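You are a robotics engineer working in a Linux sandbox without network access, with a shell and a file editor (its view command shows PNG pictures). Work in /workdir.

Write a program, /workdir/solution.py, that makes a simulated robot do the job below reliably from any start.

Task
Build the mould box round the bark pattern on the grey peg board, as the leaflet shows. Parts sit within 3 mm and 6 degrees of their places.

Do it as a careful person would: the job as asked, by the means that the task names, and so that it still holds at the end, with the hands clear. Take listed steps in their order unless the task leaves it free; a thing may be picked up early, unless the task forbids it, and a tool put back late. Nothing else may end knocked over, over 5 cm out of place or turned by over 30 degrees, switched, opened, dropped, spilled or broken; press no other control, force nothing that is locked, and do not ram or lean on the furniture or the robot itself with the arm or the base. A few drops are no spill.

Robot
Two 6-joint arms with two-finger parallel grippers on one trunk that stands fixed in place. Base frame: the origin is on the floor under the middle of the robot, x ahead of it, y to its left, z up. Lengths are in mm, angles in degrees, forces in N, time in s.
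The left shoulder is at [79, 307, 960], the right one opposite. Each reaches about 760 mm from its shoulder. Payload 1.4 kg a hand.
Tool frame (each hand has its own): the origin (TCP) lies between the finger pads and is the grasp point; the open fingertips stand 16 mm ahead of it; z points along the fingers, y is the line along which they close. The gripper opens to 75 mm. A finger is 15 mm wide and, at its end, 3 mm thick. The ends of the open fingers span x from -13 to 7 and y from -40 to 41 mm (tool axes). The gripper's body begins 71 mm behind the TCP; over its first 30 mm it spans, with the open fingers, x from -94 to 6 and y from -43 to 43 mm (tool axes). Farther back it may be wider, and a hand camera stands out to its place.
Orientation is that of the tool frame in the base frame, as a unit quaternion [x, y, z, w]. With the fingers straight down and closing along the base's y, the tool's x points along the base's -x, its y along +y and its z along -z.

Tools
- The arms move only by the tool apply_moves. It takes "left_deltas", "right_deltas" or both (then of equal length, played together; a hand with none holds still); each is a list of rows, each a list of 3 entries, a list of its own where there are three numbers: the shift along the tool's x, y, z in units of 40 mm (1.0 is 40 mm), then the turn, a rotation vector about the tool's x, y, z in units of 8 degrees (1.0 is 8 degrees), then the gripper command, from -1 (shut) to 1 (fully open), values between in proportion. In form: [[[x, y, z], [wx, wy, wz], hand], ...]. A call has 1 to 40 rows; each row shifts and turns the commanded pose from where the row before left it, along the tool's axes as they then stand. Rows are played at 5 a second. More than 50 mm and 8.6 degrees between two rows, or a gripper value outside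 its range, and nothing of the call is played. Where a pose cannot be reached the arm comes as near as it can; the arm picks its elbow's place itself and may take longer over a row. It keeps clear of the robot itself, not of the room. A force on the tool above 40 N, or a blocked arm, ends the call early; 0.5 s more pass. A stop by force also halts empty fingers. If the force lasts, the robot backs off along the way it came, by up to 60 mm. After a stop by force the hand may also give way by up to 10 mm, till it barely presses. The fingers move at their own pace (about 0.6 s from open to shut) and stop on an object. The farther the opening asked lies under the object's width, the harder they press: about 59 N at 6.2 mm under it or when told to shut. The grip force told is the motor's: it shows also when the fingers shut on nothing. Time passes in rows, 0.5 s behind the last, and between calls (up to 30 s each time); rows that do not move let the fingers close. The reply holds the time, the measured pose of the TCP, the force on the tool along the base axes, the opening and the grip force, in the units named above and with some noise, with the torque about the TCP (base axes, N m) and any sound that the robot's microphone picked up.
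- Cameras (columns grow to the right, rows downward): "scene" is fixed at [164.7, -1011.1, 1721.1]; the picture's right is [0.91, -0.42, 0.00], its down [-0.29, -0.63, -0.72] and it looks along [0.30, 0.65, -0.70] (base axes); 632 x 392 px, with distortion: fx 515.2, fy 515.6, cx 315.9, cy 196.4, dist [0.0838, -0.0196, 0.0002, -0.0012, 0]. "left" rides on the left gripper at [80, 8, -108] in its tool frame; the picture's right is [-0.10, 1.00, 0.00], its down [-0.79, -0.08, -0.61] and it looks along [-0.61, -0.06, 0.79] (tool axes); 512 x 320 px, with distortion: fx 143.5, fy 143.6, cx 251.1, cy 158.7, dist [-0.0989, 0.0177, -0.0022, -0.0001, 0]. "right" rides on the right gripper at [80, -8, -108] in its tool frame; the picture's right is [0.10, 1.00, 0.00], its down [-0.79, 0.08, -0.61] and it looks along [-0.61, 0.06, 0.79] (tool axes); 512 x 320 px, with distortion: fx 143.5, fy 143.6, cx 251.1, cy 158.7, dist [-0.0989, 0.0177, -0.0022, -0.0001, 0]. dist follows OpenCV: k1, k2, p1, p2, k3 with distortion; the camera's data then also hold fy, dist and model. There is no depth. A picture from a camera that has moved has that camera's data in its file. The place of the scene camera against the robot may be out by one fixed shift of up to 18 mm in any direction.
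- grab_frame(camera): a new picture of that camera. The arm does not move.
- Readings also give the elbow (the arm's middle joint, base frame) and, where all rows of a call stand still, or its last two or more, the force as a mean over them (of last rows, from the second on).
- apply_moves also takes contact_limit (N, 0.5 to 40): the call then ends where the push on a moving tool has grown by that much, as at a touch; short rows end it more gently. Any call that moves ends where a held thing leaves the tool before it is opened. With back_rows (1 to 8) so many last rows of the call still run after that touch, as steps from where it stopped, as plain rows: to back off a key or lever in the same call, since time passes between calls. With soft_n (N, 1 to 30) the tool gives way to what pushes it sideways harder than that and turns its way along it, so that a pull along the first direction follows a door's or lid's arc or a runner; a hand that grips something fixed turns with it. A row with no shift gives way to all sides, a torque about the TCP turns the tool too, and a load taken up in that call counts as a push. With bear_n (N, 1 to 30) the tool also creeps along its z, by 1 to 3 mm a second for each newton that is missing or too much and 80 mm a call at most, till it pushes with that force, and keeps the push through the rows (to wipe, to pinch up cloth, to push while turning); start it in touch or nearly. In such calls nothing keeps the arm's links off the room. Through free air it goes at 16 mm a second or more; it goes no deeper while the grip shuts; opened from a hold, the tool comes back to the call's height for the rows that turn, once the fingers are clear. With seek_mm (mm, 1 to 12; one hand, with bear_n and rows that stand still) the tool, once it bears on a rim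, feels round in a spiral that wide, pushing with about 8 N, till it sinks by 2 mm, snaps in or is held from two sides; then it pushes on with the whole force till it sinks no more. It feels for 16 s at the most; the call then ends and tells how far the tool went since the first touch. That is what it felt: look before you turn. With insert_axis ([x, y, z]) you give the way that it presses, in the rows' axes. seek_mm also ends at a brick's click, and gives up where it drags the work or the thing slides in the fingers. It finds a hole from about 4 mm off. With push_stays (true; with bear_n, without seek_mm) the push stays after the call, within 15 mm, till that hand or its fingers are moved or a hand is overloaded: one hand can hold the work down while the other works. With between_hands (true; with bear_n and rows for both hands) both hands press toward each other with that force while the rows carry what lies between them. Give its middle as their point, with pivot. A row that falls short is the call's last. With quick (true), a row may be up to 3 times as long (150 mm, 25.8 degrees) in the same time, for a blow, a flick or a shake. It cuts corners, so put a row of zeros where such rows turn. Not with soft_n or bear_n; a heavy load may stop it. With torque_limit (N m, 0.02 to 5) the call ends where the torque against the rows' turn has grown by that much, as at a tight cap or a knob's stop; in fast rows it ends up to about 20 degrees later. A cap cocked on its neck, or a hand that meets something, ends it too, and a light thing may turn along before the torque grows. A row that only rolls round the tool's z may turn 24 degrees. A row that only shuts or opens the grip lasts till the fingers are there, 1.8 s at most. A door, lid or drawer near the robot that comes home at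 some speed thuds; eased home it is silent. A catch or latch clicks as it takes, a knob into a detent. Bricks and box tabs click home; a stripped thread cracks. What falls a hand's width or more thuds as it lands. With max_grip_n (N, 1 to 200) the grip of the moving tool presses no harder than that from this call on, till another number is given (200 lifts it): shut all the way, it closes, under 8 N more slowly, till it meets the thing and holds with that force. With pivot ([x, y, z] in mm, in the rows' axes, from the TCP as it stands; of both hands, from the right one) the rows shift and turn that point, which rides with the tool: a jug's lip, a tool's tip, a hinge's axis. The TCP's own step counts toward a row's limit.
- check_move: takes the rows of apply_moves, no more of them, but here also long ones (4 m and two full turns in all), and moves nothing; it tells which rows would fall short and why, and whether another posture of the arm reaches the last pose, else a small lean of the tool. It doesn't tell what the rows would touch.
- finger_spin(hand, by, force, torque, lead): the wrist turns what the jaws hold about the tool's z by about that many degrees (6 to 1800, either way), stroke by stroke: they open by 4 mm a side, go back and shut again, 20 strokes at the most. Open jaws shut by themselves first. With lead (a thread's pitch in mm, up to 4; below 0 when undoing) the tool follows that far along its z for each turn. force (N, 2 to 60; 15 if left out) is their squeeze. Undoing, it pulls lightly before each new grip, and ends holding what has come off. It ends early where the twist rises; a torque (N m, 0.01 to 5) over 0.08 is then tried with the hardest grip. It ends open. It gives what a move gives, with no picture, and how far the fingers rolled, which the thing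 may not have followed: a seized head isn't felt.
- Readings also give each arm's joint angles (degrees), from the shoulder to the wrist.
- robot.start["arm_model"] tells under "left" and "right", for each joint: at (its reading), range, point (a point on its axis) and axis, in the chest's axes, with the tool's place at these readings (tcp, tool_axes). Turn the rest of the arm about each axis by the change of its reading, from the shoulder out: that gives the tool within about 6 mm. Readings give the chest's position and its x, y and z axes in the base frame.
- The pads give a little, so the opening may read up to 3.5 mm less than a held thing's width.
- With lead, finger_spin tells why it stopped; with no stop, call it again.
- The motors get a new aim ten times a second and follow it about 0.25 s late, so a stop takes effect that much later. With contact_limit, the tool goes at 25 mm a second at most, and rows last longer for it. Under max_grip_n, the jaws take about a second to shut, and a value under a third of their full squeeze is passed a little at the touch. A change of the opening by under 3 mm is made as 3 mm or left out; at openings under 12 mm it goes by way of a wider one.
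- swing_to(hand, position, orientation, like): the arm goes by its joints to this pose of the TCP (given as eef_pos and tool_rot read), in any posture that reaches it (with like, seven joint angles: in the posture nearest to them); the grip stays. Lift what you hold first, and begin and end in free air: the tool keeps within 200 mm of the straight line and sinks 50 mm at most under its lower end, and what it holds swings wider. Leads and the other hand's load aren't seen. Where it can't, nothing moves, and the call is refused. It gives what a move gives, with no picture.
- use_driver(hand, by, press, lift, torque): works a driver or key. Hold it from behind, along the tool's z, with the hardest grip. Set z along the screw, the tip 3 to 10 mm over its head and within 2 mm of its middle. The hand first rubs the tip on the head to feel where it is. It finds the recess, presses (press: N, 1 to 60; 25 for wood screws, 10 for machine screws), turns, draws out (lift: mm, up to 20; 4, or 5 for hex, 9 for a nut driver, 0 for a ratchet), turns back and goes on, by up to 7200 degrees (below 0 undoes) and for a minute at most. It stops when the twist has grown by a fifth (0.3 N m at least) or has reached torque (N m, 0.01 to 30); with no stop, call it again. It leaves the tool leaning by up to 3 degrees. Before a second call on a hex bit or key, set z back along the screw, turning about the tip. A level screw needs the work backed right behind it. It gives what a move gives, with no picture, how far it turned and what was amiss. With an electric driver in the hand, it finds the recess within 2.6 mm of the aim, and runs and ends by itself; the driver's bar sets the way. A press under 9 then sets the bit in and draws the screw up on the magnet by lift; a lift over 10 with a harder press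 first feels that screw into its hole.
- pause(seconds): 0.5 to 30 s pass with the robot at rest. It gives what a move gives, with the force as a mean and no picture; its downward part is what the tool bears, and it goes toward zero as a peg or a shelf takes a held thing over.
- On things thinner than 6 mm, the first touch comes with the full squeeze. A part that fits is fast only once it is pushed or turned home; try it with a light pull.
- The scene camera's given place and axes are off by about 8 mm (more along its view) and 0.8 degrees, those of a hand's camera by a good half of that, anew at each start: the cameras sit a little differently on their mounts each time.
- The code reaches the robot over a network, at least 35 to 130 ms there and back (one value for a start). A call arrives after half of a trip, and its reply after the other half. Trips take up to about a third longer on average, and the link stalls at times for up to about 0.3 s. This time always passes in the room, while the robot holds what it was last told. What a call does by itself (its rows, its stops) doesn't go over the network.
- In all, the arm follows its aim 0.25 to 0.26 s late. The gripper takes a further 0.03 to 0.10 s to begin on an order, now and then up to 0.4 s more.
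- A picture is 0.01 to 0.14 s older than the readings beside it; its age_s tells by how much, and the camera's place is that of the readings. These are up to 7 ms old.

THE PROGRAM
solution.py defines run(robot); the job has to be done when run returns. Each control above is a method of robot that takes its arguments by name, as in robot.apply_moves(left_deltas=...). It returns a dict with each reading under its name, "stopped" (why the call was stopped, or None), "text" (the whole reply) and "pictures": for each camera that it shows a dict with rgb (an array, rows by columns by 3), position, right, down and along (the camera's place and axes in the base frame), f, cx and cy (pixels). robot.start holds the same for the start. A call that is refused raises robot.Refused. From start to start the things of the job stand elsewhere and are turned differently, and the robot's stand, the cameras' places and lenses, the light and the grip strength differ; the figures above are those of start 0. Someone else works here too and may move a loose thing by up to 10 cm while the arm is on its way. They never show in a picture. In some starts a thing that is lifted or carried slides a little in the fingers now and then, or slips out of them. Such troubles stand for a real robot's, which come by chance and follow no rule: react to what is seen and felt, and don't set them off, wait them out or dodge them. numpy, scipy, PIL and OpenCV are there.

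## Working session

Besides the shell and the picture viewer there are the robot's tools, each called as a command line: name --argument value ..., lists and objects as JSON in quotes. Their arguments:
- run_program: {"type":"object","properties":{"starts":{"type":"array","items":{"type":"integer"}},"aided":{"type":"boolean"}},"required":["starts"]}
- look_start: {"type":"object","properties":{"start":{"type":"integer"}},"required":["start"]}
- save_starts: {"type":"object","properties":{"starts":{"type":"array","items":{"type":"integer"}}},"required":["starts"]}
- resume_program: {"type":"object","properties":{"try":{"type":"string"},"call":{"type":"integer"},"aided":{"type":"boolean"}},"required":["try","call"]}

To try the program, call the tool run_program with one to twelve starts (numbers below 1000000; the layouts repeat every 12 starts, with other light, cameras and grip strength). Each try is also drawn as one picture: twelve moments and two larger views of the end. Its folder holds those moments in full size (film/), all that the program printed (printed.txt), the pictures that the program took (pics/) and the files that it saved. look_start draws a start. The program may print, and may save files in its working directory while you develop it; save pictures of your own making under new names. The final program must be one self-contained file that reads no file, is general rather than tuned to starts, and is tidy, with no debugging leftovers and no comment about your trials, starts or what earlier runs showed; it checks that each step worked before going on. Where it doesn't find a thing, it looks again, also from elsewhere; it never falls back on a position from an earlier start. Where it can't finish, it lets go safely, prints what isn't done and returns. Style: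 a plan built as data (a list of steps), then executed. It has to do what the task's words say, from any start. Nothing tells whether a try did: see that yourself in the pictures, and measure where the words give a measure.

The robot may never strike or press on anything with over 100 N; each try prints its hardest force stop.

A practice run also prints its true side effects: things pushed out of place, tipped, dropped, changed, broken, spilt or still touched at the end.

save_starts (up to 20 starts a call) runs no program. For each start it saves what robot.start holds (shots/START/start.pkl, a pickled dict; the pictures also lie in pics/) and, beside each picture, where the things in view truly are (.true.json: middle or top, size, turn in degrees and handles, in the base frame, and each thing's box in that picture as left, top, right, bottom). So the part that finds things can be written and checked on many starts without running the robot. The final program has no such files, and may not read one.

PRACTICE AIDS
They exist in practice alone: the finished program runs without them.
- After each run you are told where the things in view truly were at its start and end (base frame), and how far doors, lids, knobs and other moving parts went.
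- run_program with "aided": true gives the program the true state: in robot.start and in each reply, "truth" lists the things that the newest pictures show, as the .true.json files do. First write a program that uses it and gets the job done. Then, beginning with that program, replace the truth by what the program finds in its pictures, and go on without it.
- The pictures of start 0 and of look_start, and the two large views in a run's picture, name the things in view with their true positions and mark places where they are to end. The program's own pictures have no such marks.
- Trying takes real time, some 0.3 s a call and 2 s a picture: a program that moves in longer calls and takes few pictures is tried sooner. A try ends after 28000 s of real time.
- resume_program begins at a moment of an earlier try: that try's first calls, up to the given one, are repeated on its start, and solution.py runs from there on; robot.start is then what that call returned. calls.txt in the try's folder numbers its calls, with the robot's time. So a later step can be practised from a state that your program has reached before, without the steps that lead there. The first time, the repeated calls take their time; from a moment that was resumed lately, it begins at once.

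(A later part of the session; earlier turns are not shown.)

View /workdir/v/m0.png

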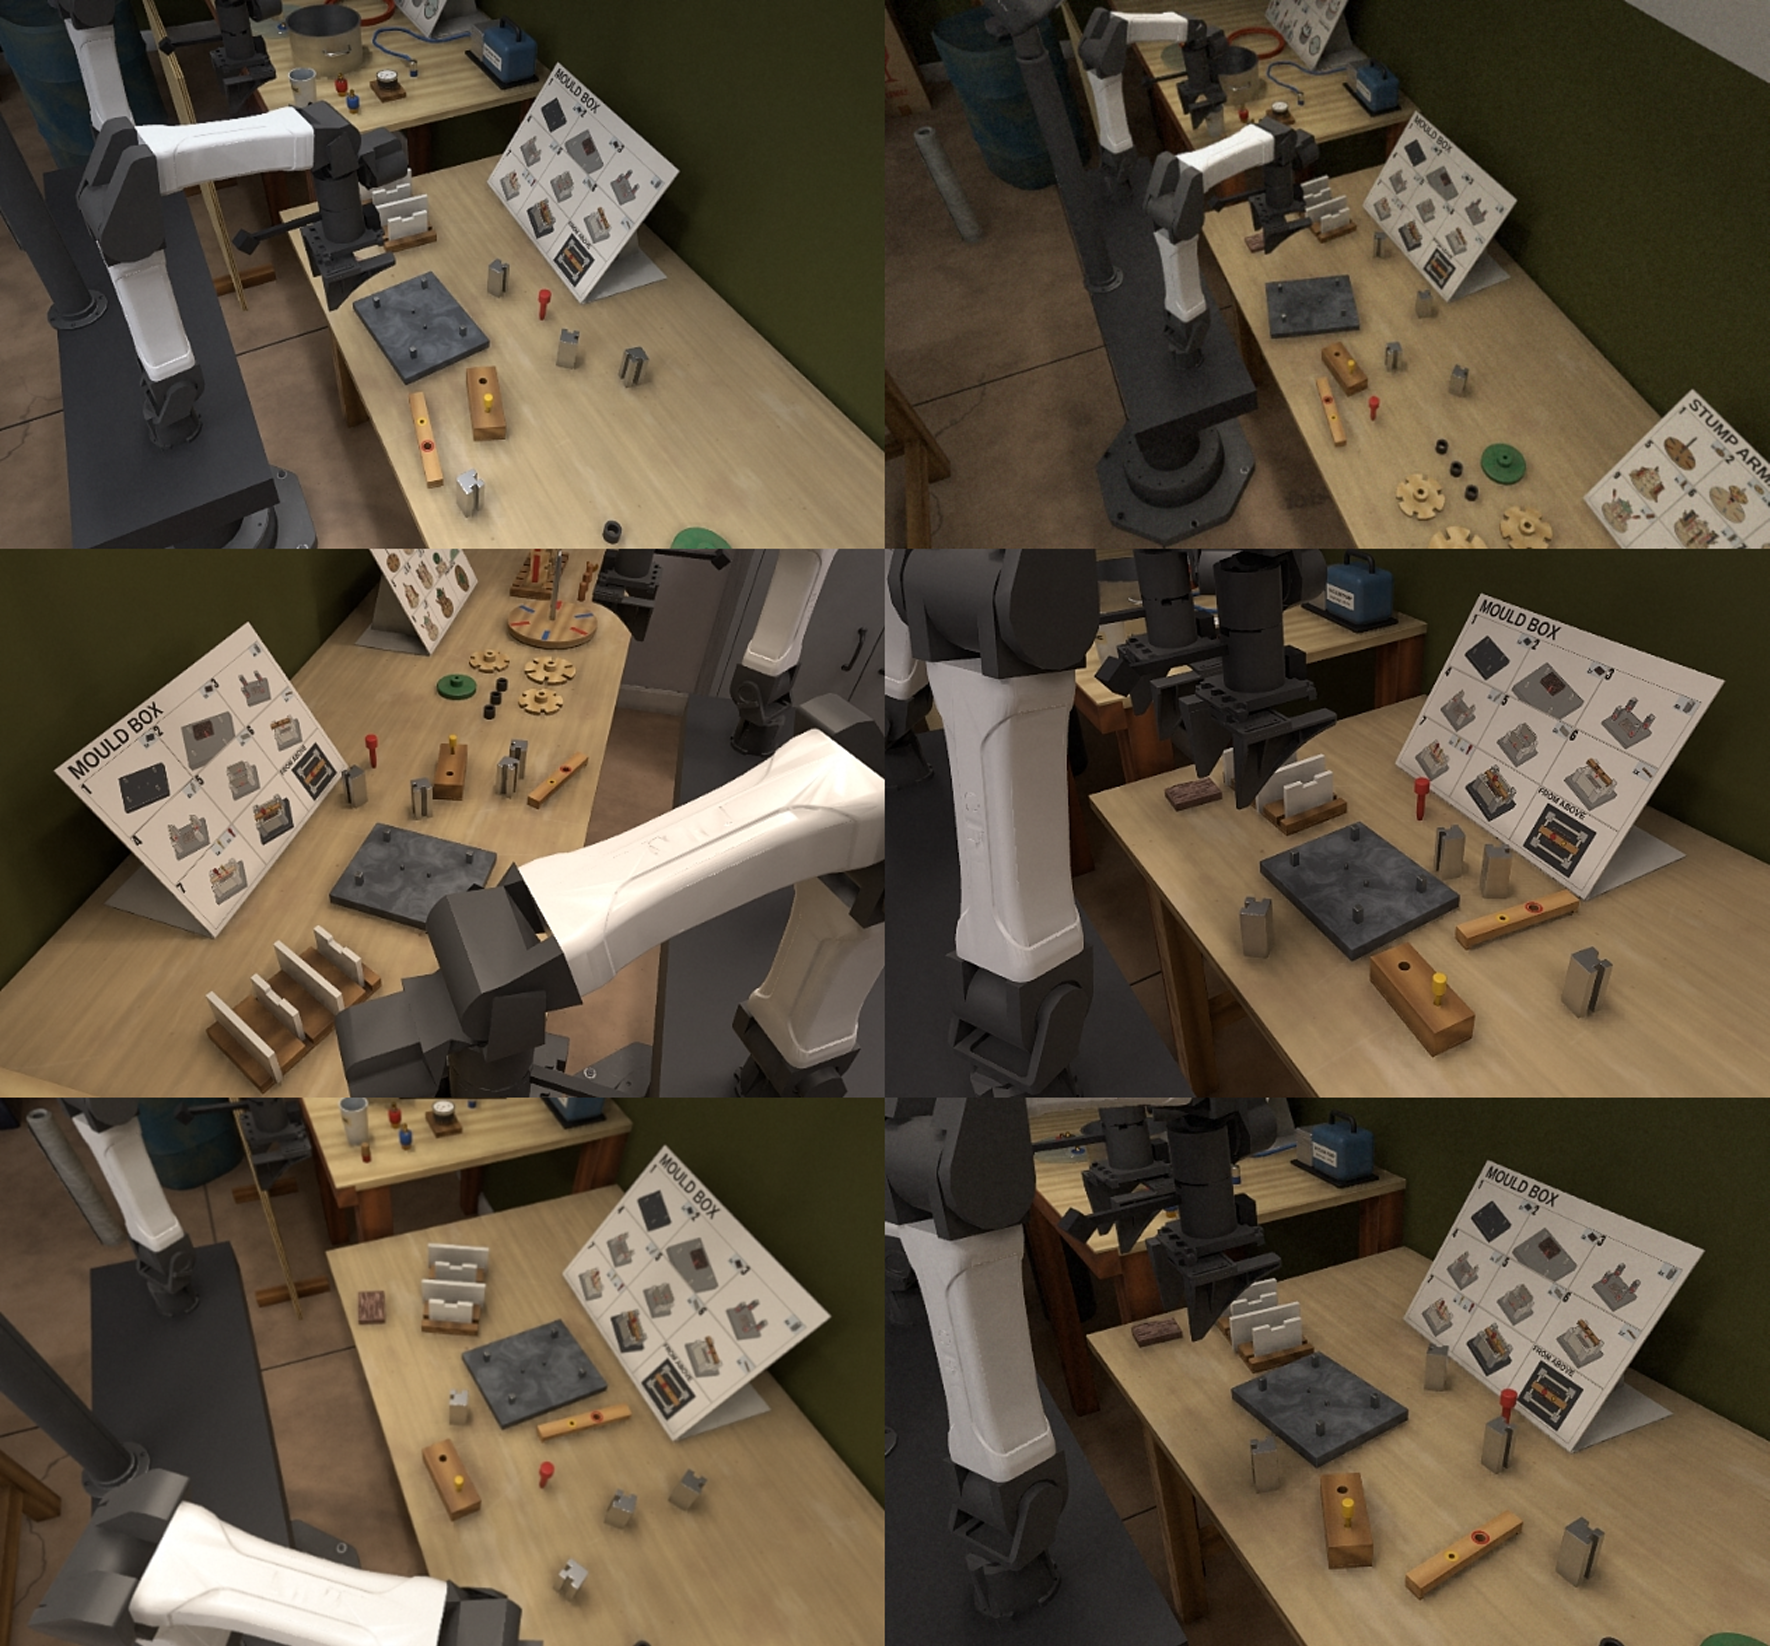

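View /workdir/v/m1.png

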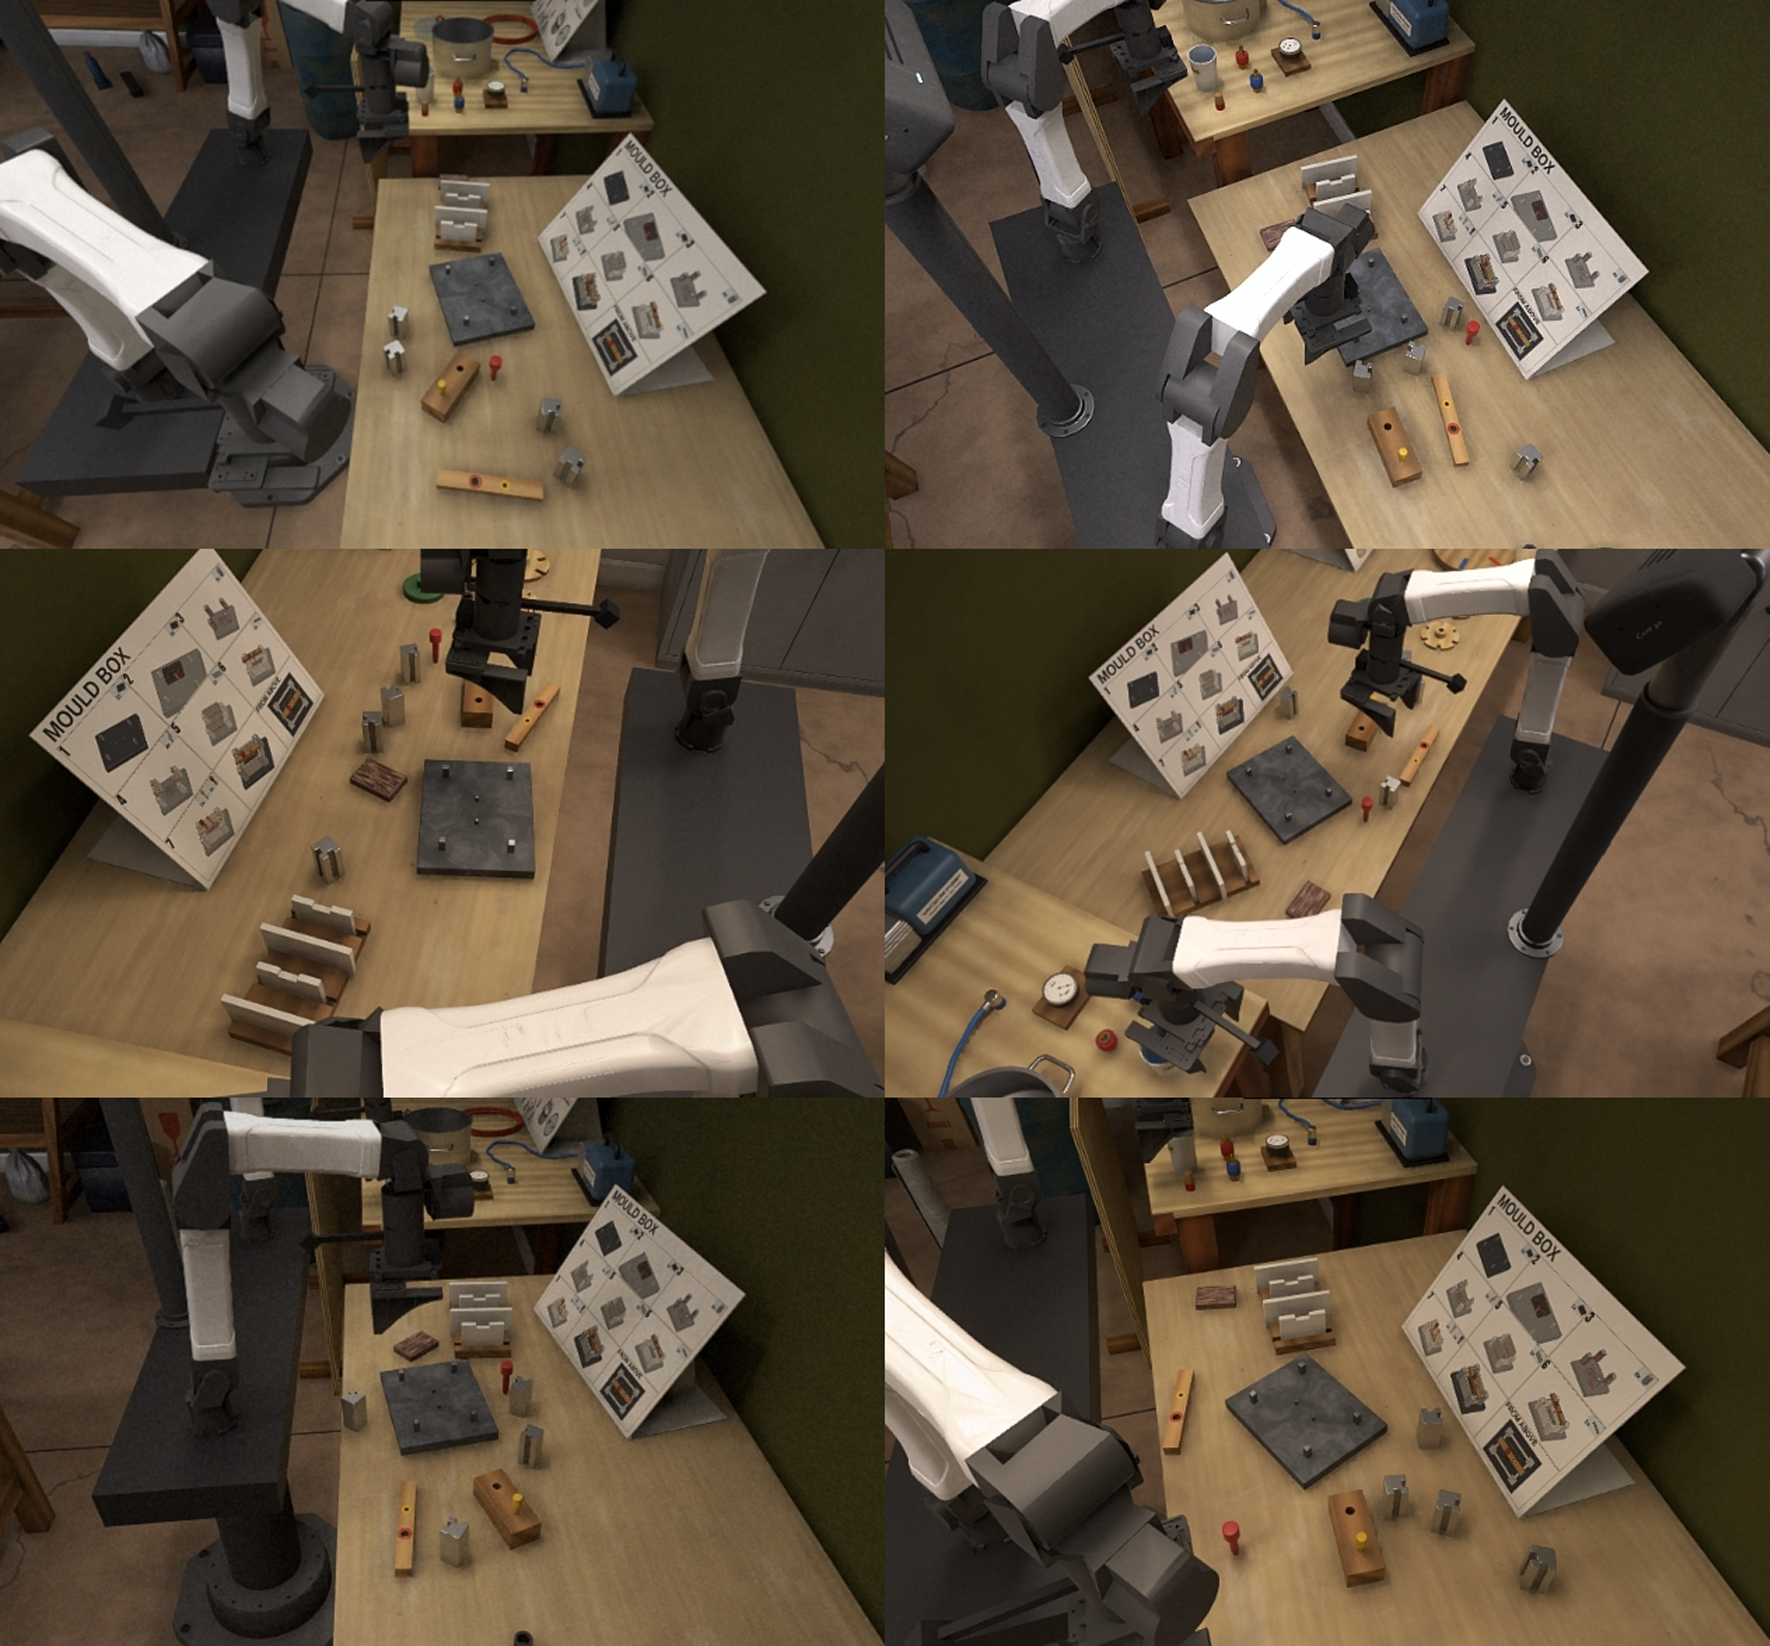

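```bash
cd /workdir; cat > /tmp/t.py <<'E'
import pickle,numpy as np,cv2
d=pickle.load(open('shots/0/start.pkl','rb'))
p=d['pictures']['scene']
K=np.array([[p['f'],0,p['cx']],[0,p['fy'],p['cy']],[0,0,1]])
R=np.array([p['right'],p['down'],p['along']]).T
def ray(u,v):
    n=cv2.undistortPoints(np.array([[[u,v]]],float),K,p['dist'])[0,0]
    return R@np.array([n[0],n[1],1])
def hit(u,v,z):
    r=ray(u,v);return p['position']+r*(z-p['position'][2])/r[2]
a=hit(415,216,740);b=hit(348,130,740);print(a,b,np.linalg.norm(a-b))
for z in (950,980,1000,1020,1040):
    c=hit(485,122,z);e=hit(398,44,z);print(z,c,e,np.linalg.norm(c-e))
print(hit(475,198,740))
E
python3 /tmp/t.py
```

```text
[ 795.2398995  -270.84472406  740.        ] [808.30203904 134.94187015 740.        ] 405.9967728016133
950 [ 994.59568313 -226.77927724  950.        ] [1007.82768337  209.03620905  950.        ] 436.01631153056394
980 [ 962.30821005 -257.29363554  980.        ] [975.02541323 161.5662489  980.        ] 419.0528964794463
1000 [ 940.783228   -277.63654107 1000.        ] [ 953.15723314  129.9196088  1000.        ] 407.74395311203443
1020 [ 919.25824594 -297.9794466  1020.        ] [ 931.28905305   98.2729687  1020.        ] 396.4350097446225
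1040 [ 897.73326389 -318.32235213 1040.        ] [ 909.42087296   66.6263286  1040.        ] 385.12606637721063
[ 978.500943   -281.41910838  740.        ]
```

```bash
cd /workdir; cat > solution.py <<'E'
import numpy as np, cv2, pickle
from scipy.spatial.transform import Rotation as Rot
def down(yaw,pitch=0):
    R0=np.array([[-1,0,0],[0,1,0],[0,0,-1.]])
    return Rot.from_euler('z',yaw,degrees=True).as_matrix()@Rot.from_euler('y',-pitch,degrees=True).as_matrix()@R0
class Arm:
    def __init__(s,robot,h):
        s.r=robot;s.h=h;s.last=robot.start
        s.p=np.array(robot.start[h+'_eef_pos'],float);s.R=Rot.from_quat(robot.start[h+'_tool_rot']).as_matrix();s.g=1
    def go(s,p,R,g=None,step=40,still=0,**kw):
        if g is not None:s.g=g
        p=np.array(p,float)
        rv=Rot.from_matrix(s.R.T@R).as_rotvec()
        n=int(max(1,np.ceil(np.linalg.norm(p-s.p)/step),np.ceil(np.degrees(np.linalg.norm(rv))/8)))
        rows=[];Rc=s.R.copy()
        for i in range(n):
            rows.append([list(Rc.T@(p-s.p)/n/40),list(np.degrees(rv)/n/8),s.g])
            Rc=Rc@Rot.from_rotvec(rv/n).as_matrix()
        rows+=[[[0,0,0],[0,0,0],s.g]]*still
        o=s.r.apply_moves(**{s.h+'_deltas':rows},**kw)
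        s.p=p;s.R=R;s.last=o
        Rm=Rot.from_quat(o[s.h+'_tool_rot']).as_matrix()
        print('cmd',p,'err',np.array(o[s.h+'_eef_pos'])-p,'rot',np.degrees(Rot.from_matrix(Rm@R.T).as_rotvec()).round(2),o['stopped'],o[s.h+'_force'],o['clock'],list(o['pictures']))
        return o
def run(robot):
    a=Arm(robot,'right')
    o=a.go([500,-200,950],down(0,20));print(o['text']);print(o.keys())
    print(robot.start['truth'])
    for y in (-200,-70,60):
        for (x,z) in ((790,880),(835,960),(880,1020)):
            o=a.go([x-10,y,z],down(0,45))
            o=robot.grab_frame(camera='right')
    print(o['text']);print(o.keys())
    a.go([600,-100,1000],down(0,20))
E
```

```text
(no output)
```

run_program --starts '[0]' --aided true

```text
start 0: the program ran to its end; ended at 15 s after 20 calls; force stops 0; side effects: none; picture: runs/003_start0/film.png
truly, at the start (base frame, mm): peg board middle [482.0, -165.0, 762.0], turned 96.0 degrees; corner post middle [685.0, -340.0, 773.0], turned -38.0 degrees; corner post middle [657.0, -135.0, 773.0], turned -63.0 degrees; corner post middle [764.0, -420.0, 773.0], turned 170.0 degrees; corner post middle [414.0, -518.0, 773.0], turned -83.0 degrees; long mould wall middle [561.0, 221.0, 777.0], turned -2.0 degrees; notched mould wall middle [559.0, 171.0, 777.0], turned -2.0 degrees; long mould wall middle [558.0, 121.0, 777.0], turned -2.0 degrees; notched mould wall middle [556.0, 71.0, 777.0], turned -2.0 degrees; bark pattern middle [410.0, 51.0, 749.0], turned 124.0 degrees; wooden bridge middle [397.0, -391.0, 750.0], turned 78.0 degrees; sprue pin middle [698.0, -235.0, 774.0], turned 170.0 degrees; vent pin middle [501.0, -403.0, 779.0], turned -109.0 degrees; silicone beaker middle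 [465.0, 440.0, 918.0], turned -90.0 degrees; air filter middle [465.0, 365.0, 896.0], turned -90.0 degrees; blue pump valve middle [555.0, 380.0, 905.0], turned -90.0 degrees
truly, at the end (base frame, mm): peg board middle [482.0, -165.0, 762.0], turned 96.0 degrees; corner post middle [685.0, -340.0, 773.0], turned -38.0 degrees; corner post middle [657.0, -135.0, 773.0], turned -63.0 degrees; corner post middle [764.0, -420.0, 773.0], turned 170.0 degrees; corner post middle [414.0, -518.0, 773.0], turned -83.0 degrees; long mould wall middle [571.0, 253.0, 777.0], turned -6.0 degrees; notched mould wall middle [566.0, 203.0, 777.0], turned -6.0 degrees; long mould wall middle [560.0, 153.0, 777.0], turned -6.0 degrees; notched mould wall middle [547.0, 102.0, 777.0], turned -7.0 degrees; bark pattern middle [410.0, 51.0, 749.0], turned 124.0 degrees; wooden bridge middle [397.0, -391.0, 750.0], turned 78.0 degrees; sprue pin middle [698.0, -235.0, 774.0], turned 170.0 degrees; vent pin middle [501.0, -403.0, 779.0], turned -109.0 degrees; silicone beaker middle [465.0, 440.0, 918.0], turned -90.0 degrees; air filter middle [465.0, 365.0, 896.0], turned -90.0 degrees; blue pump valve middle [555.0, 380.0, 905.0], turned -90.0 degrees
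9.0, 171.0, 777.0], 'size': [82.0, 9.0, 62.0], 'yaw': -2.0, 'tilt': 0, 'foot_top_z': [746.0, 808.0]}, {'name': 'long mould wall', 'centre': [558.0, 121.0, 777.0], 'size': [122.0, 9.0, 62.0], 'yaw': -2.0, 'tilt': 0, 'foot_top_z': [746.0, 808.0]}, {'name': 'notched mould wall', 'centre': [556.0, 71.0, 777.0], 'size': [82.0, 9.0, 62.0], 'yaw': -2.0, 'tilt': 0, 'foot_top_z': [746.0, 808.0]}, {'name': 'bark pattern', 'centre': [410.0, 51.0, 749.0], 'size': [76.0, 52.0, 18.0], 'yaw': 124.0, 'tilt': 0, 'foot_top_z': [740.0, 758.0]}, {'name': 'wooden bridge', 'centre': [397.0, -391.0, 750.0], 'size': [164.0, 24.0, 20.0], 'yaw': 78.0, 'tilt': 0, 'foot_top_z': [740.0, 760.0]}, {'name': 'sprue pin', 'centre': [698.0, -235.0, 774.0], 'size': [22.0, 22.0, 68.0], 'yaw': 170.0, 'tilt': 0, 'foot_top_z': [740.0, 808.0]}, {'name': 'vent pin', 'centre': [501.0, -403.0, 779.0], 'size': [14.0, 14.0, 68.0], 'yaw': -109.0, 'tilt': 0, 'foot_top_z': [745.0, 813.0]}, {'name': 'silicone beaker', 'centre': [465.0, 440.0, 918.0], 'size': [57.0, 57.0, 80.0], 'yaw': -90.0, 'tilt': 0, 'foot_top_z': [878.0, 958.0]}, {'name': 'air filter', 'centre': [465.0, 365.0, 896.0], 'size': [19.0, 19.0, 36.0], 'yaw': -90.0, 'tilt': 0, 'foot_top_z': [878.0, 914.0]}, {'name': 'blue pump valve', 'centre': [555.0, 380.0, 905.0], 'size': [27.0, 27.0, 54.0], 'yaw': -90.0, 'tilt': 0, 'foot_top_z': [878.0, 931.0]}]
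cmd [ 780. -200.  880.] err [-127.5    1.8   32.2] rot [ 0.26 11.06 -0.02] None [-6.1, -1.2, 0.7] 3.3 []
cmd [ 825. -200.  960.] err [-166.5    2.8  -33.5] rot [0.72 8.64 0.05] None [-0.4, 0.8, 2.4] 4.1 []
cmd [ 870. -200. 1020.] err [-213.7    2.1  -99. ] rot [0.57 9.62 0.11] None [0.0, 0.6, 0.9] 4.9 []
cmd [780. -70. 880.] err [-236.9   -3.2  -90.4] rot [ 0.17 11.03  0.19] None [-2.2, -1.5, 1.2] 6.7 []
cmd [825. -70. 960.] err [-223.7    0.9  -99.5] rot [ 0.09 10.45 -0.21] None [-13.0, -6.1, -1.0] 8.0 []
cmd [ 870.  -70. 1020.] err [-2.480e+02 -2.000e-01 -1.428e+02] rot [ 0.09 10.81 -0.21] None [-4.9, -2.0, 1.5] 8.8 []
cmd [780.  60. 880.] err [-259.8  -13.3 -104.5] rot [ 0.07  8.38 -1.96] None [-9.1, -11.7, 4.8] 10.6 []
cmd [825.  60. 960.] err [-269.    -2.1 -140. ] rot [ 0.19  9.98 -0.17] None [-3.0, -0.8, 1.8] 11.8 []
cmd [ 870.   60. 1020.] err [-314.4   -1.7 -202.6] rot [ 0.3  10.09 -0.12] None [-4.3, -3.2, 1.8] 12.6 []
taken
dict_keys(['stopped', 'text', 'taken', 'truth', 'pictures'])
cmd [ 600. -100. 1000.] err [-308.2    0.  -158.1] rot [ 0.07 10.24  0.25] None [3.6, 4.2, -0.4] 14.9 []
```

```bash
cd /workdir; ls runs/003_start0 runs/003_start0/pics; head -c 2200 runs/003_start0/printed.txt; echo; head -c 3000 runs/003_start0/calls.txt
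```

```text
runs/003_start0:
calls.txt
film
film.png
pics
printed.txt
solution.py

runs/003_start0/pics:
000_left.json
000_left.png
000_right.json
000_right.png
000_scene.json
000_scene.png
003_right.json
003_right.png
005_right.json
005_right.png
007_right.json
007_right.png
010_right.json
010_right.png
012_right.json
012_right.png
014_right.json
014_right.png
016_right.json
016_right.png
019_right.json
019_right.png
021_right.json
021_right.png
cmd [ 500. -200.  950.] err [-6.6 -2.7  1.4] rot [-0.23  0.77 -0.04] None [-10.7, -3.0, -4.8] 1.8 []
clock: 1.8
left_eef_pos: [299.1, 399.7, 961.6]
left_tool_rot: [-0.001, 1.0, 0.004, -0.003]
left_force: [0.2, -1.1, -0.8]
left_torque: [-0.02, -0.01, 0.03]
left_gripper_width: 75.0
left_grip_force: 0.1
left_joint angles: [-19.1, 6.5, 0.0, 101.9, 71.8, 90.6, -18.9]
left_elbow: [107.1, 316.0, 1222.0]
right_eef_pos: [493.4, -202.7, 951.4]
right_tool_rot: [0.0, 0.986, -0.002, 0.167]
right_force: [-10.7, -3.0, -4.8]
right_torque: [0.05, 0.04, 0.09]
right_gripper_width: 75.0
right_grip_force: 0.1
right_joint angles: [13.1, 30.8, 0.0, 71.5, 58.9, 94.5, 12.4]
right_elbow: [211.1, -264.9, 1187.0]
right joints allow a turn about the tool's z of: [100.0, -130.0]
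chest position: [-0.1, -0.0, 960.1]
chest axes: [[1.0, 0.0, 0.0], [0.0, 1.0, 0.0], [0.0, 0.0, 1.0]]
dict_keys(['stopped', 'text', 'clock', 'left_eef_pos', 'left_tool_rot', 'left_force', 'left_torque', 'left_gripper_width', 'left_grip_force', 'left_joint angles', 'left_elbow', 'right_eef_pos', 'right_tool_rot', 'right_force', 'right_torque', 'right_gripper_width', 'right_grip_force', 'right_joint angles', 'right_elbow', "right joints allow a turn about the tool's z of", 'chest position', 'chest axes', 'truth', 'pictures'])
[{'name': 'peg board', 'centre': [482.0, -165.0, 762.0], 'size': [210.0, 170.0, 44.0], 'yaw': 96.0, 'tilt': 0, 'foot_top_z': [740.0, 784.0]}, {'name': 'corner post', 'centre': [685.0, -340.0, 773.0], 'size': [30.0, 30.0, 66.0], 'yaw': -38.0, 'tilt': 0, 'foot_top_z': [740.0, 806.0]}, {'name': 'corner post', 'centre': [657.0, -135.0, 773.0], 'size': [30.0, 30.0, 66.0], 'yaw': -63.0, 'tilt': 0, 'foot_top_z': [740.0, 806.0]}, {'name': 'corner post', 'centre': [764.0, -420.0, 773.0], 'size': [30.0, 30.0, 66.0], 'yaw': 170.0, 'tilt': 0, 'foot_top_z': [740.0, 806.0]}, {'name': 'corner post', 'centre': [414.0, -518.0, 773.0], 'size': [30.0, 30.0, 66.0], 'yaw': -83.0, 'tilt': 0, 'foot_top_z': [740.0, 806.0]}, {'name': 'long mould wall', 'centre': [561.0, 221.0, 777.0], 'size': [122.0, 9.0, 62.0], 'yaw': -2.0, 'tilt': 0, 'foot_top_z': [746.0, 808.0]}, {'name': 'notched mould wall', 'centre': [559.0, 171.0, 77
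1 1.8 s apply_moves
2 3.3 s apply_moves
3 3.4 s grab_frame
4 4.1 s apply_moves
5 4.2 s grab_frame
6 4.9 s apply_moves
7 5.0 s grab_frame
8 6.7 s apply_moves
9 6.8 s grab_frame
10 8.0 s apply_moves
11 8.0 s grab_frame
12 8.8 s apply_moves
13 8.8 s grab_frame
14 10.6 s apply_moves
15 10.6 s grab_frame
16 11.8 s apply_moves
17 11.8 s grab_frame
18 12.6 s apply_moves
19 12.6 s grab_frame
20 14.9 s apply_moves
```

View /workdir/runs/003_start0/film.png

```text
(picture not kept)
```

```bash
cd /workdir; cat > /tmp/t.py <<'E'
import pickle,numpy as np
np.set_printoptions(precision=2,suppress=True,linewidth=150)
for s in range(12):
  d=pickle.load(open(f'shots/{s}/start.pkl','rb'))
  for h in ('left','right'):
    m=d['arm_model'][h];P=np.array(m['point']);A=np.array(m['axis']);q=np.array(m['at']);T=np.array(m['tool_axes']);t=np.array(m['tcp'])
    # wrist centre
    M=np.array([A[5],-A[6]]).T;k=np.linalg.lstsq(M,P[6]-P[5],rcond=None)[0];W=P[5]+k[0]*A[5]
    rad=np.cross(A[1],[0,0,1])
    ang=lambda v:np.degrees(np.arctan2(v@rad,v[2]))
    u=P[3]-P[1];f=P[4]-P[3];w=W-P[4]
    az=np.degrees(np.arctan2(rad[1],rad[0]))
    if s<3: print(s,h,P[0],'sh',(P[1]-P[0])@rad,P[1][2],np.array([np.linalg.norm(u),np.linalg.norm(f),np.linalg.norm(w)]),'W',T@(W-t),'ang',np.array([az-A[0][2]*q[0],ang(u)-q[1],ang(f)-q[1]-q[3],ang(w)%360-q[1]-q[3]-q[4]]),A[0],T@A[6])
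  print(s,d['chest position'],d['left_eef_pos'],d['right_eef_pos'],d['right_tool_rot'],d['pictures']['right']['f'],d['pictures']['left']['f'],d['pictures']['left']['cx'],d['pictures']['left']['dist'])
E
python3 /tmp/t.py; pip list 2>/dev/null | head -30; free -g
```

```text
0 left [ 60.  300.  -40.9] sh 19.986180000000004 0.0 [264.   252.26  74.04] W [ -43.93    0.03 -166.29] ang [  0.     0.   -13.77   0.03] [ 0.  0. -1.] [-0.  0. -1.]
0 right [  60.  -300.   -40.9] sh 19.99065 0.0 [264.02 252.27  74.02] W [ -44.04   -0.04 -166.31] ang [ -0.    -0.   -13.76  -0.01] [0. 0. 1.] [-0. -0.  1.]
0 [-0.1, -0.0, 960.1] [299.2, 399.8, 961.6] [305.0, -249.2, 995.6] [0.0, 1.0, 0.004, 0.001] 143.5 143.5 251.1 [-0.1   0.02 -0.   -0.    0.  ]
1 left [ 60.  300.  -40.9] sh 19.99974000000001 0.0 [263.95 252.16  73.98] W [ -43.96   -0.09 -166.32] ang [  0.01   0.01 -13.76  -0.  ] [ 0.  0. -1.] [ 0. -0. -1.]
1 right [  60.  -300.   -40.9] sh 20.003150000000005 0.0 [263.97 252.26  74.04] W [ -44.07   -0.01 -166.27] ang [ -0.01  -0.   -13.77   0.  ] [0. 0. 1.] [-0. -0.  1.]
1 [-0.1, -0.0, 960.0] [292.1, 414.5, 960.7] [282.1, -177.5, 1014.8] [0.0, 1.0, 0.005, 0.001] 143.5 143.5 251.1 [-0.1   0.02 -0.   -0.    0.  ]
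2 left [ 60.  300.  -40.9] sh 20.055689999999988 0.0 [263.96 252.2   74.03] W [ -44.03    0.03 -166.31] ang [ -0.    -0.01 -13.77  -0.03] [ 0.  0. -1.] [ 0. -0. -1.]
2 right [  60.  -300.   -40.9] sh 20.03292000000001 0.0 [263.98 252.18  73.96] W [ -43.97   -0.03 -166.32] ang [  0.01   0.01 -13.76  -0.  ] [0. 0. 1.] [-0.  0.  1.]
2 [0.1, 0.1, 959.9] [259.5, 470.4, 962.5] [268.5, -459.9, 962.8] [0.004, 1.0, -0.005, 0.0] 143.5 143.5 251.1 [-0.1   0.02 -0.   -0.    0.  ]
3 [-0.0, 0.0, 960.0] [322.6, 83.6, 963.7] [301.6, -143.2, 993.7] [0.0, 1.0, 0.006, 0.001] 143.5 143.5 251.1 [-0.1   0.02 -0.   -0.    0.  ]
4 [-0.1, 0.0, 959.8] [254.7, 473.3, 961.7] [269.5, -451.2, 960.9] [0.002, 1.0, -0.002, -0.004] 143.5 143.5 251.1 [-0.1   0.02 -0.   -0.    0.  ]
5 [-0.0, 0.1, 960.0] [309.6, 121.3, 995.7] [291.9, -160.8, 1006.3] [0.001, 1.0, 0.004, 0.0] 143.5 143.5 251.1 [-0.1   0.02 -0.   -0.    0.  ]
6 [0.1, -0.1, 960.0] [344.9, 193.9, 963.5] [267.1, -461.5, 989.6] [0.002, 1.0, -0.006, 0.0] 143.5 143.5 251.1 [-0.1   0.02 -0.   -0.    0.  ]
7 [-0.1, -0.0, 960.1] [250.4, 477.5, 1006.9] [318.8, -96.5, 964.0] [-0.002, 1.0, 0.006, 0.001] 143.5 143.5 251.1 [-0.1   0.02 -0.   -0.    0.  ]
8 [0.3, -0.1, 960.0] [301.9, 393.9, 961.6] [317.6, -233.7, 963.5] [0.0, 1.0, 0.004, 0.003] 143.5 143.5 251.1 [-0.1   0.02 -0.   -0.    0.  ]
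9 [0.1, 0.1, 960.2] [298.0, 403.2, 961.7] [307.5, -246.5, 962.9] [0.0, 1.0, 0.004, 0.002] 143.5 143.5 251.1 [-0.1   0.02 -0.   -0.    0.  ]
10 [0.0, 0.1, 960.1] [303.5, 396.0, 961.2] [314.6, -237.2, 1003.6] [0.0, 1.0, 0.004, 0.001] 143.5 143.5 251.1 [-0.1   0.02 -0.   -0.    0.  ]
11 [0.1, 0.0, 959.9] [299.6, 397.8, 961.5] [208.4, -519.6, 962.3] [0.003, 1.0, -0.003, -0.003] 143.5 143.5 251.1 [-0.1   0.02 -0.   -0.    0.  ]
               total        used        free      shared  buff/cache   available
Mem:               3           0           3           0           0           3
Swap:              0           0           0
```

save_starts --starts '[12,13,14,15,16,17,18,19,20,21,22,23]'

```text
shots/12: start.pkl, pics/000_scene.true.json, pics/000_right.true.json, pics/000_left.true.json
shots/13: start.pkl, pics/000_scene.true.json, pics/000_right.true.json, pics/000_left.true.json
shots/14: start.pkl, pics/000_scene.true.json, pics/000_right.true.json, pics/000_left.true.json
shots/15: start.pkl, pics/000_scene.true.json, pics/000_right.true.json, pics/000_left.true.json
shots/16: start.pkl, pics/000_scene.true.json, pics/000_right.true.json, pics/000_left.true.json
shots/17: start.pkl, pics/000_scene.true.json, pics/000_right.true.json, pics/000_left.true.json
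shots/18: start.pkl, pics/000_scene.true.json, pics/000_right.true.json, pics/000_left.true.json
shots/19: start.pkl, pics/000_scene.true.json, pics/000_right.true.json, pics/000_left.true.json
shots/20: start.pkl, pics/000_scene.true.json, pics/000_right.true.json, pics/000_left.true.json
shots/21: start.pkl, pics/000_scene.true.json, pics/000_right.true.json, pics/000_left.true.json
shots/22: start.pkl, pics/000_scene.true.json, pics/000_right.true.json, pics/000_left.true.json
shots/23: start.pkl, pics/000_scene.true.json, pics/000_right.true.json, pics/000_left.true.json
```

```bash
cd /workdir; cat > /tmp/t.py <<'E'
import pickle,numpy as np,json
np.set_printoptions(precision=3,suppress=True,linewidth=150)
def tr(s):
    seen={}
    for c in ['scene','right','left']:
        for t in json.load(open(f'shots/{s}/pics/000_{c}.true.json'))['things']: seen[(t['name'],tuple(t['centre']),t['yaw'])]=1
    return set(seen)
for s in range(12):
  print(s,len(tr(s)&tr(s+12)),[t[0] for t in tr(s)^tr(s+12)])
for s in (0,12,1,13):
  d=pickle.load(open(f'shots/{s}/start.pkl','rb'))
  print(d['pictures']['scene']['position'],d['pictures']['scene']['f'],d['right_eef_pos'])
  for h in ('left','right'):
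    m=d['arm_model'][h];T=np.array(m['tool_axes']);t=np.array(m['tcp'])+d['chest position'];p=d['pictures'][h]
    print(h,T@(p['position']-t),T@p['right'],T@p['down'],T@p['along'],p['f'],p['cx'],p['cy'])
E
python3 /tmp/t.py; python3 -c "import matplotlib" ; python3 -c "import numba"; which gcc g++; python3 --version
```

```text
0 16 []
1 16 []
2 16 []
3 14 ['pin block', 'blue pump valve', 'silicone beaker', 'wall rack']
4 16 []
5 16 []
6 14 ['blue pump valve', 'small slotted disc', 'silicone beaker', 'wall rack']
7 9 ['corner post', 'corner post', 'silicone beaker', 'notched mould wall', 'peg board', 'wooden bridge', 'notched mould wall', 'long mould wall', 'long mould wall', 'wooden bridge', 'air filter', 'small slotted disc', 'peg board', 'wall rack']
8 16 []
9 16 []
10 10 ['corner post', 'corner post', 'notched mould wall', 'wooden bridge', 'corner post', 'long mould wall', 'notched mould wall', 'corner post', 'long mould wall', 'corner post', 'corner post', 'wooden bridge']
11 16 []
[  164.7 -1011.1  1721.1] 515.2 [305.0, -249.2, 995.6]
left [  80.283    6.426 -109.156] [-0.099  0.995  0.001] [-0.787 -0.078 -0.612] [-0.609 -0.061  0.79 ] 143.5 251.1 158.7
right [  79.808   -8.133 -107.506] [0.096 0.995 0.001] [-0.787  0.077 -0.612] [-0.61   0.058  0.791] 143.5 251.1 158.7
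[ 292.1 -312.4 1798.9] 402.4 [342.5, -313.8, 963.5]
left [  81.041    8.136 -109.435] [-0.097  0.995  0.   ] [-0.787 -0.077 -0.613] [-0.61 -0.06  0.79] 143.5 251.1 158.7
right [  80.009   -7.928 -107.742] [0.098 0.995 0.   ] [-0.787  0.077 -0.613] [-0.61   0.059  0.79 ] 143.5 251.1 158.7
[  -72.1 -1277.3  2020. ] 515.2 [282.1, -177.5, 1014.8]
left [  80.22     8.632 -109.211] [-0.098  0.995  0.001] [-0.787 -0.077 -0.612] [-0.609 -0.061  0.791] 143.5 251.1 158.7
right [  79.981   -7.662 -107.646] [0.097 0.995 0.001] [-0.787  0.077 -0.612] [-0.609  0.059  0.791] 143.5 251.1 158.7
[  51.2  390.7 1678. ] 407.3 [327.9, -218.4, 997.4]
left [  82.807    8.561 -107.556] [-0.099  0.995  0.   ] [-0.786 -0.078 -0.614] [-0.611 -0.061  0.79 ] 143.5 251.1 158.7
right [  80.412   -7.866 -107.512] [0.096 0.995 0.001] [-0.786  0.076 -0.614] [-0.611  0.058  0.79 ] 143.5 251.1 158.7
Python 3.13.15Traceback (most recent call last):
  File "<string>", line 1, in <module>
    import matplotlib
ModuleNotFoundError: No module named 'matplotlib'
Traceback (most recent call last):
  File "<string>", line 1, in <module>
    import numba
ModuleNotFoundError: No module named 'numba'
which: no gcc in (/usr/local/sbin:/usr/local/bin:/usr/sbin:/usr/bin:/sbin:/bin)
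which: no g++ in (/usr/local/sbin:/usr/local/bin:/usr/sbin:/usr/bin:/sbin:/bin)
```

```bash
cd /workdir; cat > lib.py <<'E'
import numpy as np, cv2, pickle, time
from scipy.spatial.transform import Rotation as Rot
np.set_printoptions(precision=2,suppress=True,linewidth=170)
def rx(a):
    c,s=np.cos(np.radians(a)),np.sin(np.radians(a));return np.array([[1,0,0],[0,c,-s],[0,s,c]])
def ry(a):
    c,s=np.cos(np.radians(a)),np.sin(np.radians(a));return np.array([[c,0,s],[0,1,0],[-s,0,c]])
def rz(a):
    c,s=np.cos(np.radians(a)),np.sin(np.radians(a));return np.array([[c,-s,0],[s,c,0],[0,0,1]])
def down(yaw,pitch=0): return rz(yaw)@ry(180-pitch)
SIDE={'right':-1,'left':1}
def canon(h,j):
    m=-SIDE[h];return np.array([m*j[0],j[1],j[3],j[4],m*(j[5]-90),m*j[6]])
def fk(h,q):
    R1=rz(q[0]);ez=np.array([0,0,1.])
    p=np.array([60,300*SIDE[h],960.])+R1@(np.array([20,0,0])+264*ry(q[1])@ez+252.24*ry(q[1]+q[2]-13.765)@ez+74*ry(q[1]+q[2]+q[3])@ez)
    R=R1@ry(q[1]+q[2]+q[3])@rx(q[4])@rz(q[5])
    return p+R@[44,0,166.3],R
def ik(h,p,R):
    W=np.asarray(p,float)-R@[44,0,166.3]-[60,300*SIDE[h],960.]
    a=np.degrees(np.arctan2(W[1],W[0]));M=rz(-a)@R
    th=np.degrees(np.arctan2(M[0,2],M[2,2]))%360;a5=np.degrees(np.arcsin(-M[1,2]));a6=np.degrees(np.arctan2(M[1,0],M[1,1]))
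    r=np.hypot(W[0],W[1])-20-74*np.sin(np.radians(th));z=W[2]-74*np.cos(np.radians(th));d=np.hypot(r,z)
    c=(d*d-264**2-252.24**2)/(2*264*252.24);e=np.arccos(np.clip(c,-1,1))
    q2=np.degrees(np.arctan2(r,z)-np.arctan2(252.24*np.sin(e),264+252.24*np.cos(e)));q3=np.degrees(e)+13.765
    return np.array([a,q2,q3,th-q2-q3,a5,a6]),516.24-d
class Arm:
    def __init__(s,robot,h):
        s.r=robot;s.h=h;s.last=robot.start;s.verbose=True
        s.p=np.array(robot.start[h+'_eef_pos'],float);s.R=Rot.from_quat(robot.start[h+'_tool_rot']).as_matrix();s.g=1
    def meas(s,o=None):
        o=o or s.last
        return np.array(o[s.h+'_eef_pos']),Rot.from_quat(o[s.h+'_tool_rot']).as_matrix()
    def go(s,p,R=None,g=None,step=40,still=0,**kw):
        if g is not None:s.g=g
        if R is None:R=s.R
        p=np.array(p,float)
        q,m=ik(s.h,p,R)
        if m<2 or abs(q[3])>87 or abs(q[5])>117: print('UNREACH',p,q,m);return None
        rv=Rot.from_matrix(s.R.T@R).as_rotvec()
        n=int(max(1,np.ceil(np.linalg.norm(p-s.p)/step),np.ceil(np.degrees(np.linalg.norm(rv))/8)))
        rows=[];Rc=s.R.copy()
        for i in range(n):
            rows.append([list(Rc.T@(p-s.p)/n/40),list(np.degrees(rv)/n/8),s.g])
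            Rc=Rc@Rot.from_rotvec(rv/n).as_matrix()
        rows+=[[[0,0,0],[0,0,0],s.g]]*still
        o=s.r.apply_moves(**{s.h+'_deltas':rows},**kw)
        s.p=p;s.R=R;s.last=o
        pm,Rm=s.meas()
        if s.verbose: print('cmd',p,'err',pm-p,'rot',np.degrees(Rot.from_matrix(Rm@R.T).as_rotvec()),'dq',canon(s.h,o[s.h+'_joint angles'])-q,o['stopped'] or '',o[s.h+'_force'],o['clock'])
        return o
E
cat > /tmp/t.py <<'E'
from lib import *
d=pickle.load(open('shots/10/start.pkl','rb'))
for h in SIDE:
    q=canon(h,d['arm_model'][h]['at']);p,R=fk(h,q);print(q,p,d[h+'_eef_pos'],ik(h,p,R),R.T-d['arm_model'][h]['tool_axes'])
p=d['pictures']['scene']
K=np.array([[p['f'],0,p['cx']],[0,p['fy'],p['cy']],[0,0,1]])
R=np.array([p['right'],p['down'],p['along']]).T
def hit(u,v,z):
    n=cv2.undistortPoints(np.array([[[u,v]]],float),K,p['dist'])[0,0]
    r=R@np.array([n[0],n[1],1]);return p['position']+r*(z-p['position'][2])/r[2]
print(hit(382,151.7,740),hit(452,243,740),hit(532,141,1005),hit(439,63,1005))
E
PYTHONPATH=. python3 /tmp/t.py
```

```text
Traceback (most recent call last):
  File "/tmp/t.py", line 1, in <module>
    from lib import *
  File "/workdir/lib.py", line 1, in <module>
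    import numpy as np, cv2, pickle, time
ModuleNotFoundError: No module named 'cv2'
```

```bash
cd /workdir; echo $PYTHONPATH; cp /tmp/t.py t.py; python3 t.py
```

```text
[11.68  7.18 91.56 81.05 -0.38 11.7 ] [ 314.61 -237.13 1003.63] [314.6, -237.2, 1003.6] (array([11.68,  7.18, 91.56, 81.05, -0.38, 11.7 ]), np.float64(114.39775658614639)) [[ 0.  0.  0.]
 [ 0. -0. -0.]
 [-0. -0.  0.]]
[ 18.3    6.73 101.73  71.34  -0.47  17.93] [303.41 396.2  961.21] [303.5, 396.0, 961.2] (array([ 18.3 ,   6.73, 101.73,  71.34,  -0.47,  17.93]), np.float64(144.68874679410226)) [[ 0.  0. -0.]
 [ 0.  0.  0.]
 [ 0.  0.  0.]]
[652.51 126.54 740.  ] [ 743.01 -275.36  740.  ] [ 873.94 -255.69 1005.  ] [ 788.35  142.78 1005.  ]
```

```bash
cd /workdir; cat > e1.py <<'E'
def run(robot):
    a=Arm(robot,'right');b=Arm(robot,'left')
    b.go([330,300,1020],down(0,20))
    a.go([450,-200,1000],down(10,30))
    a.go([450,-200,1000],still=3)
    a.go([450,-200,1000],still=3)
    for y,yaw,x in ((-200,10,0),(-90,18,-20)):
        for (xx,z) in ((680,880),(735,950),(745,1020)):
            a.go([xx+x,y,z],down(yaw,62 if z>900 else 52))
            robot.grab_frame(camera='right')
    a.go([450,-300,1000],down(10,30))
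    b.go([450,150,1000],down(-10,30))
    for y,yaw,x in ((50,-10,-50),(-40,-20,-50)):
        for (xx,z) in ((680,880),(735,950),(745,1020)):
            b.go([xx+x,y,z],down(yaw,62 if z>900 else 52))
            robot.grab_frame(camera='left')
    b.go([400,250,1000],down(-10,30))
    # small steps
    a.go([450,-200,900],down(10,25))
    for ax in range(3):
      for k in (1,1,1,1,1,-1,-1,-1,-1,-1):
        a.go(a.p+np.eye(3)[ax]*k*2)
E
cat lib.py e1.py > solution.py
```

```text
(no output)
```

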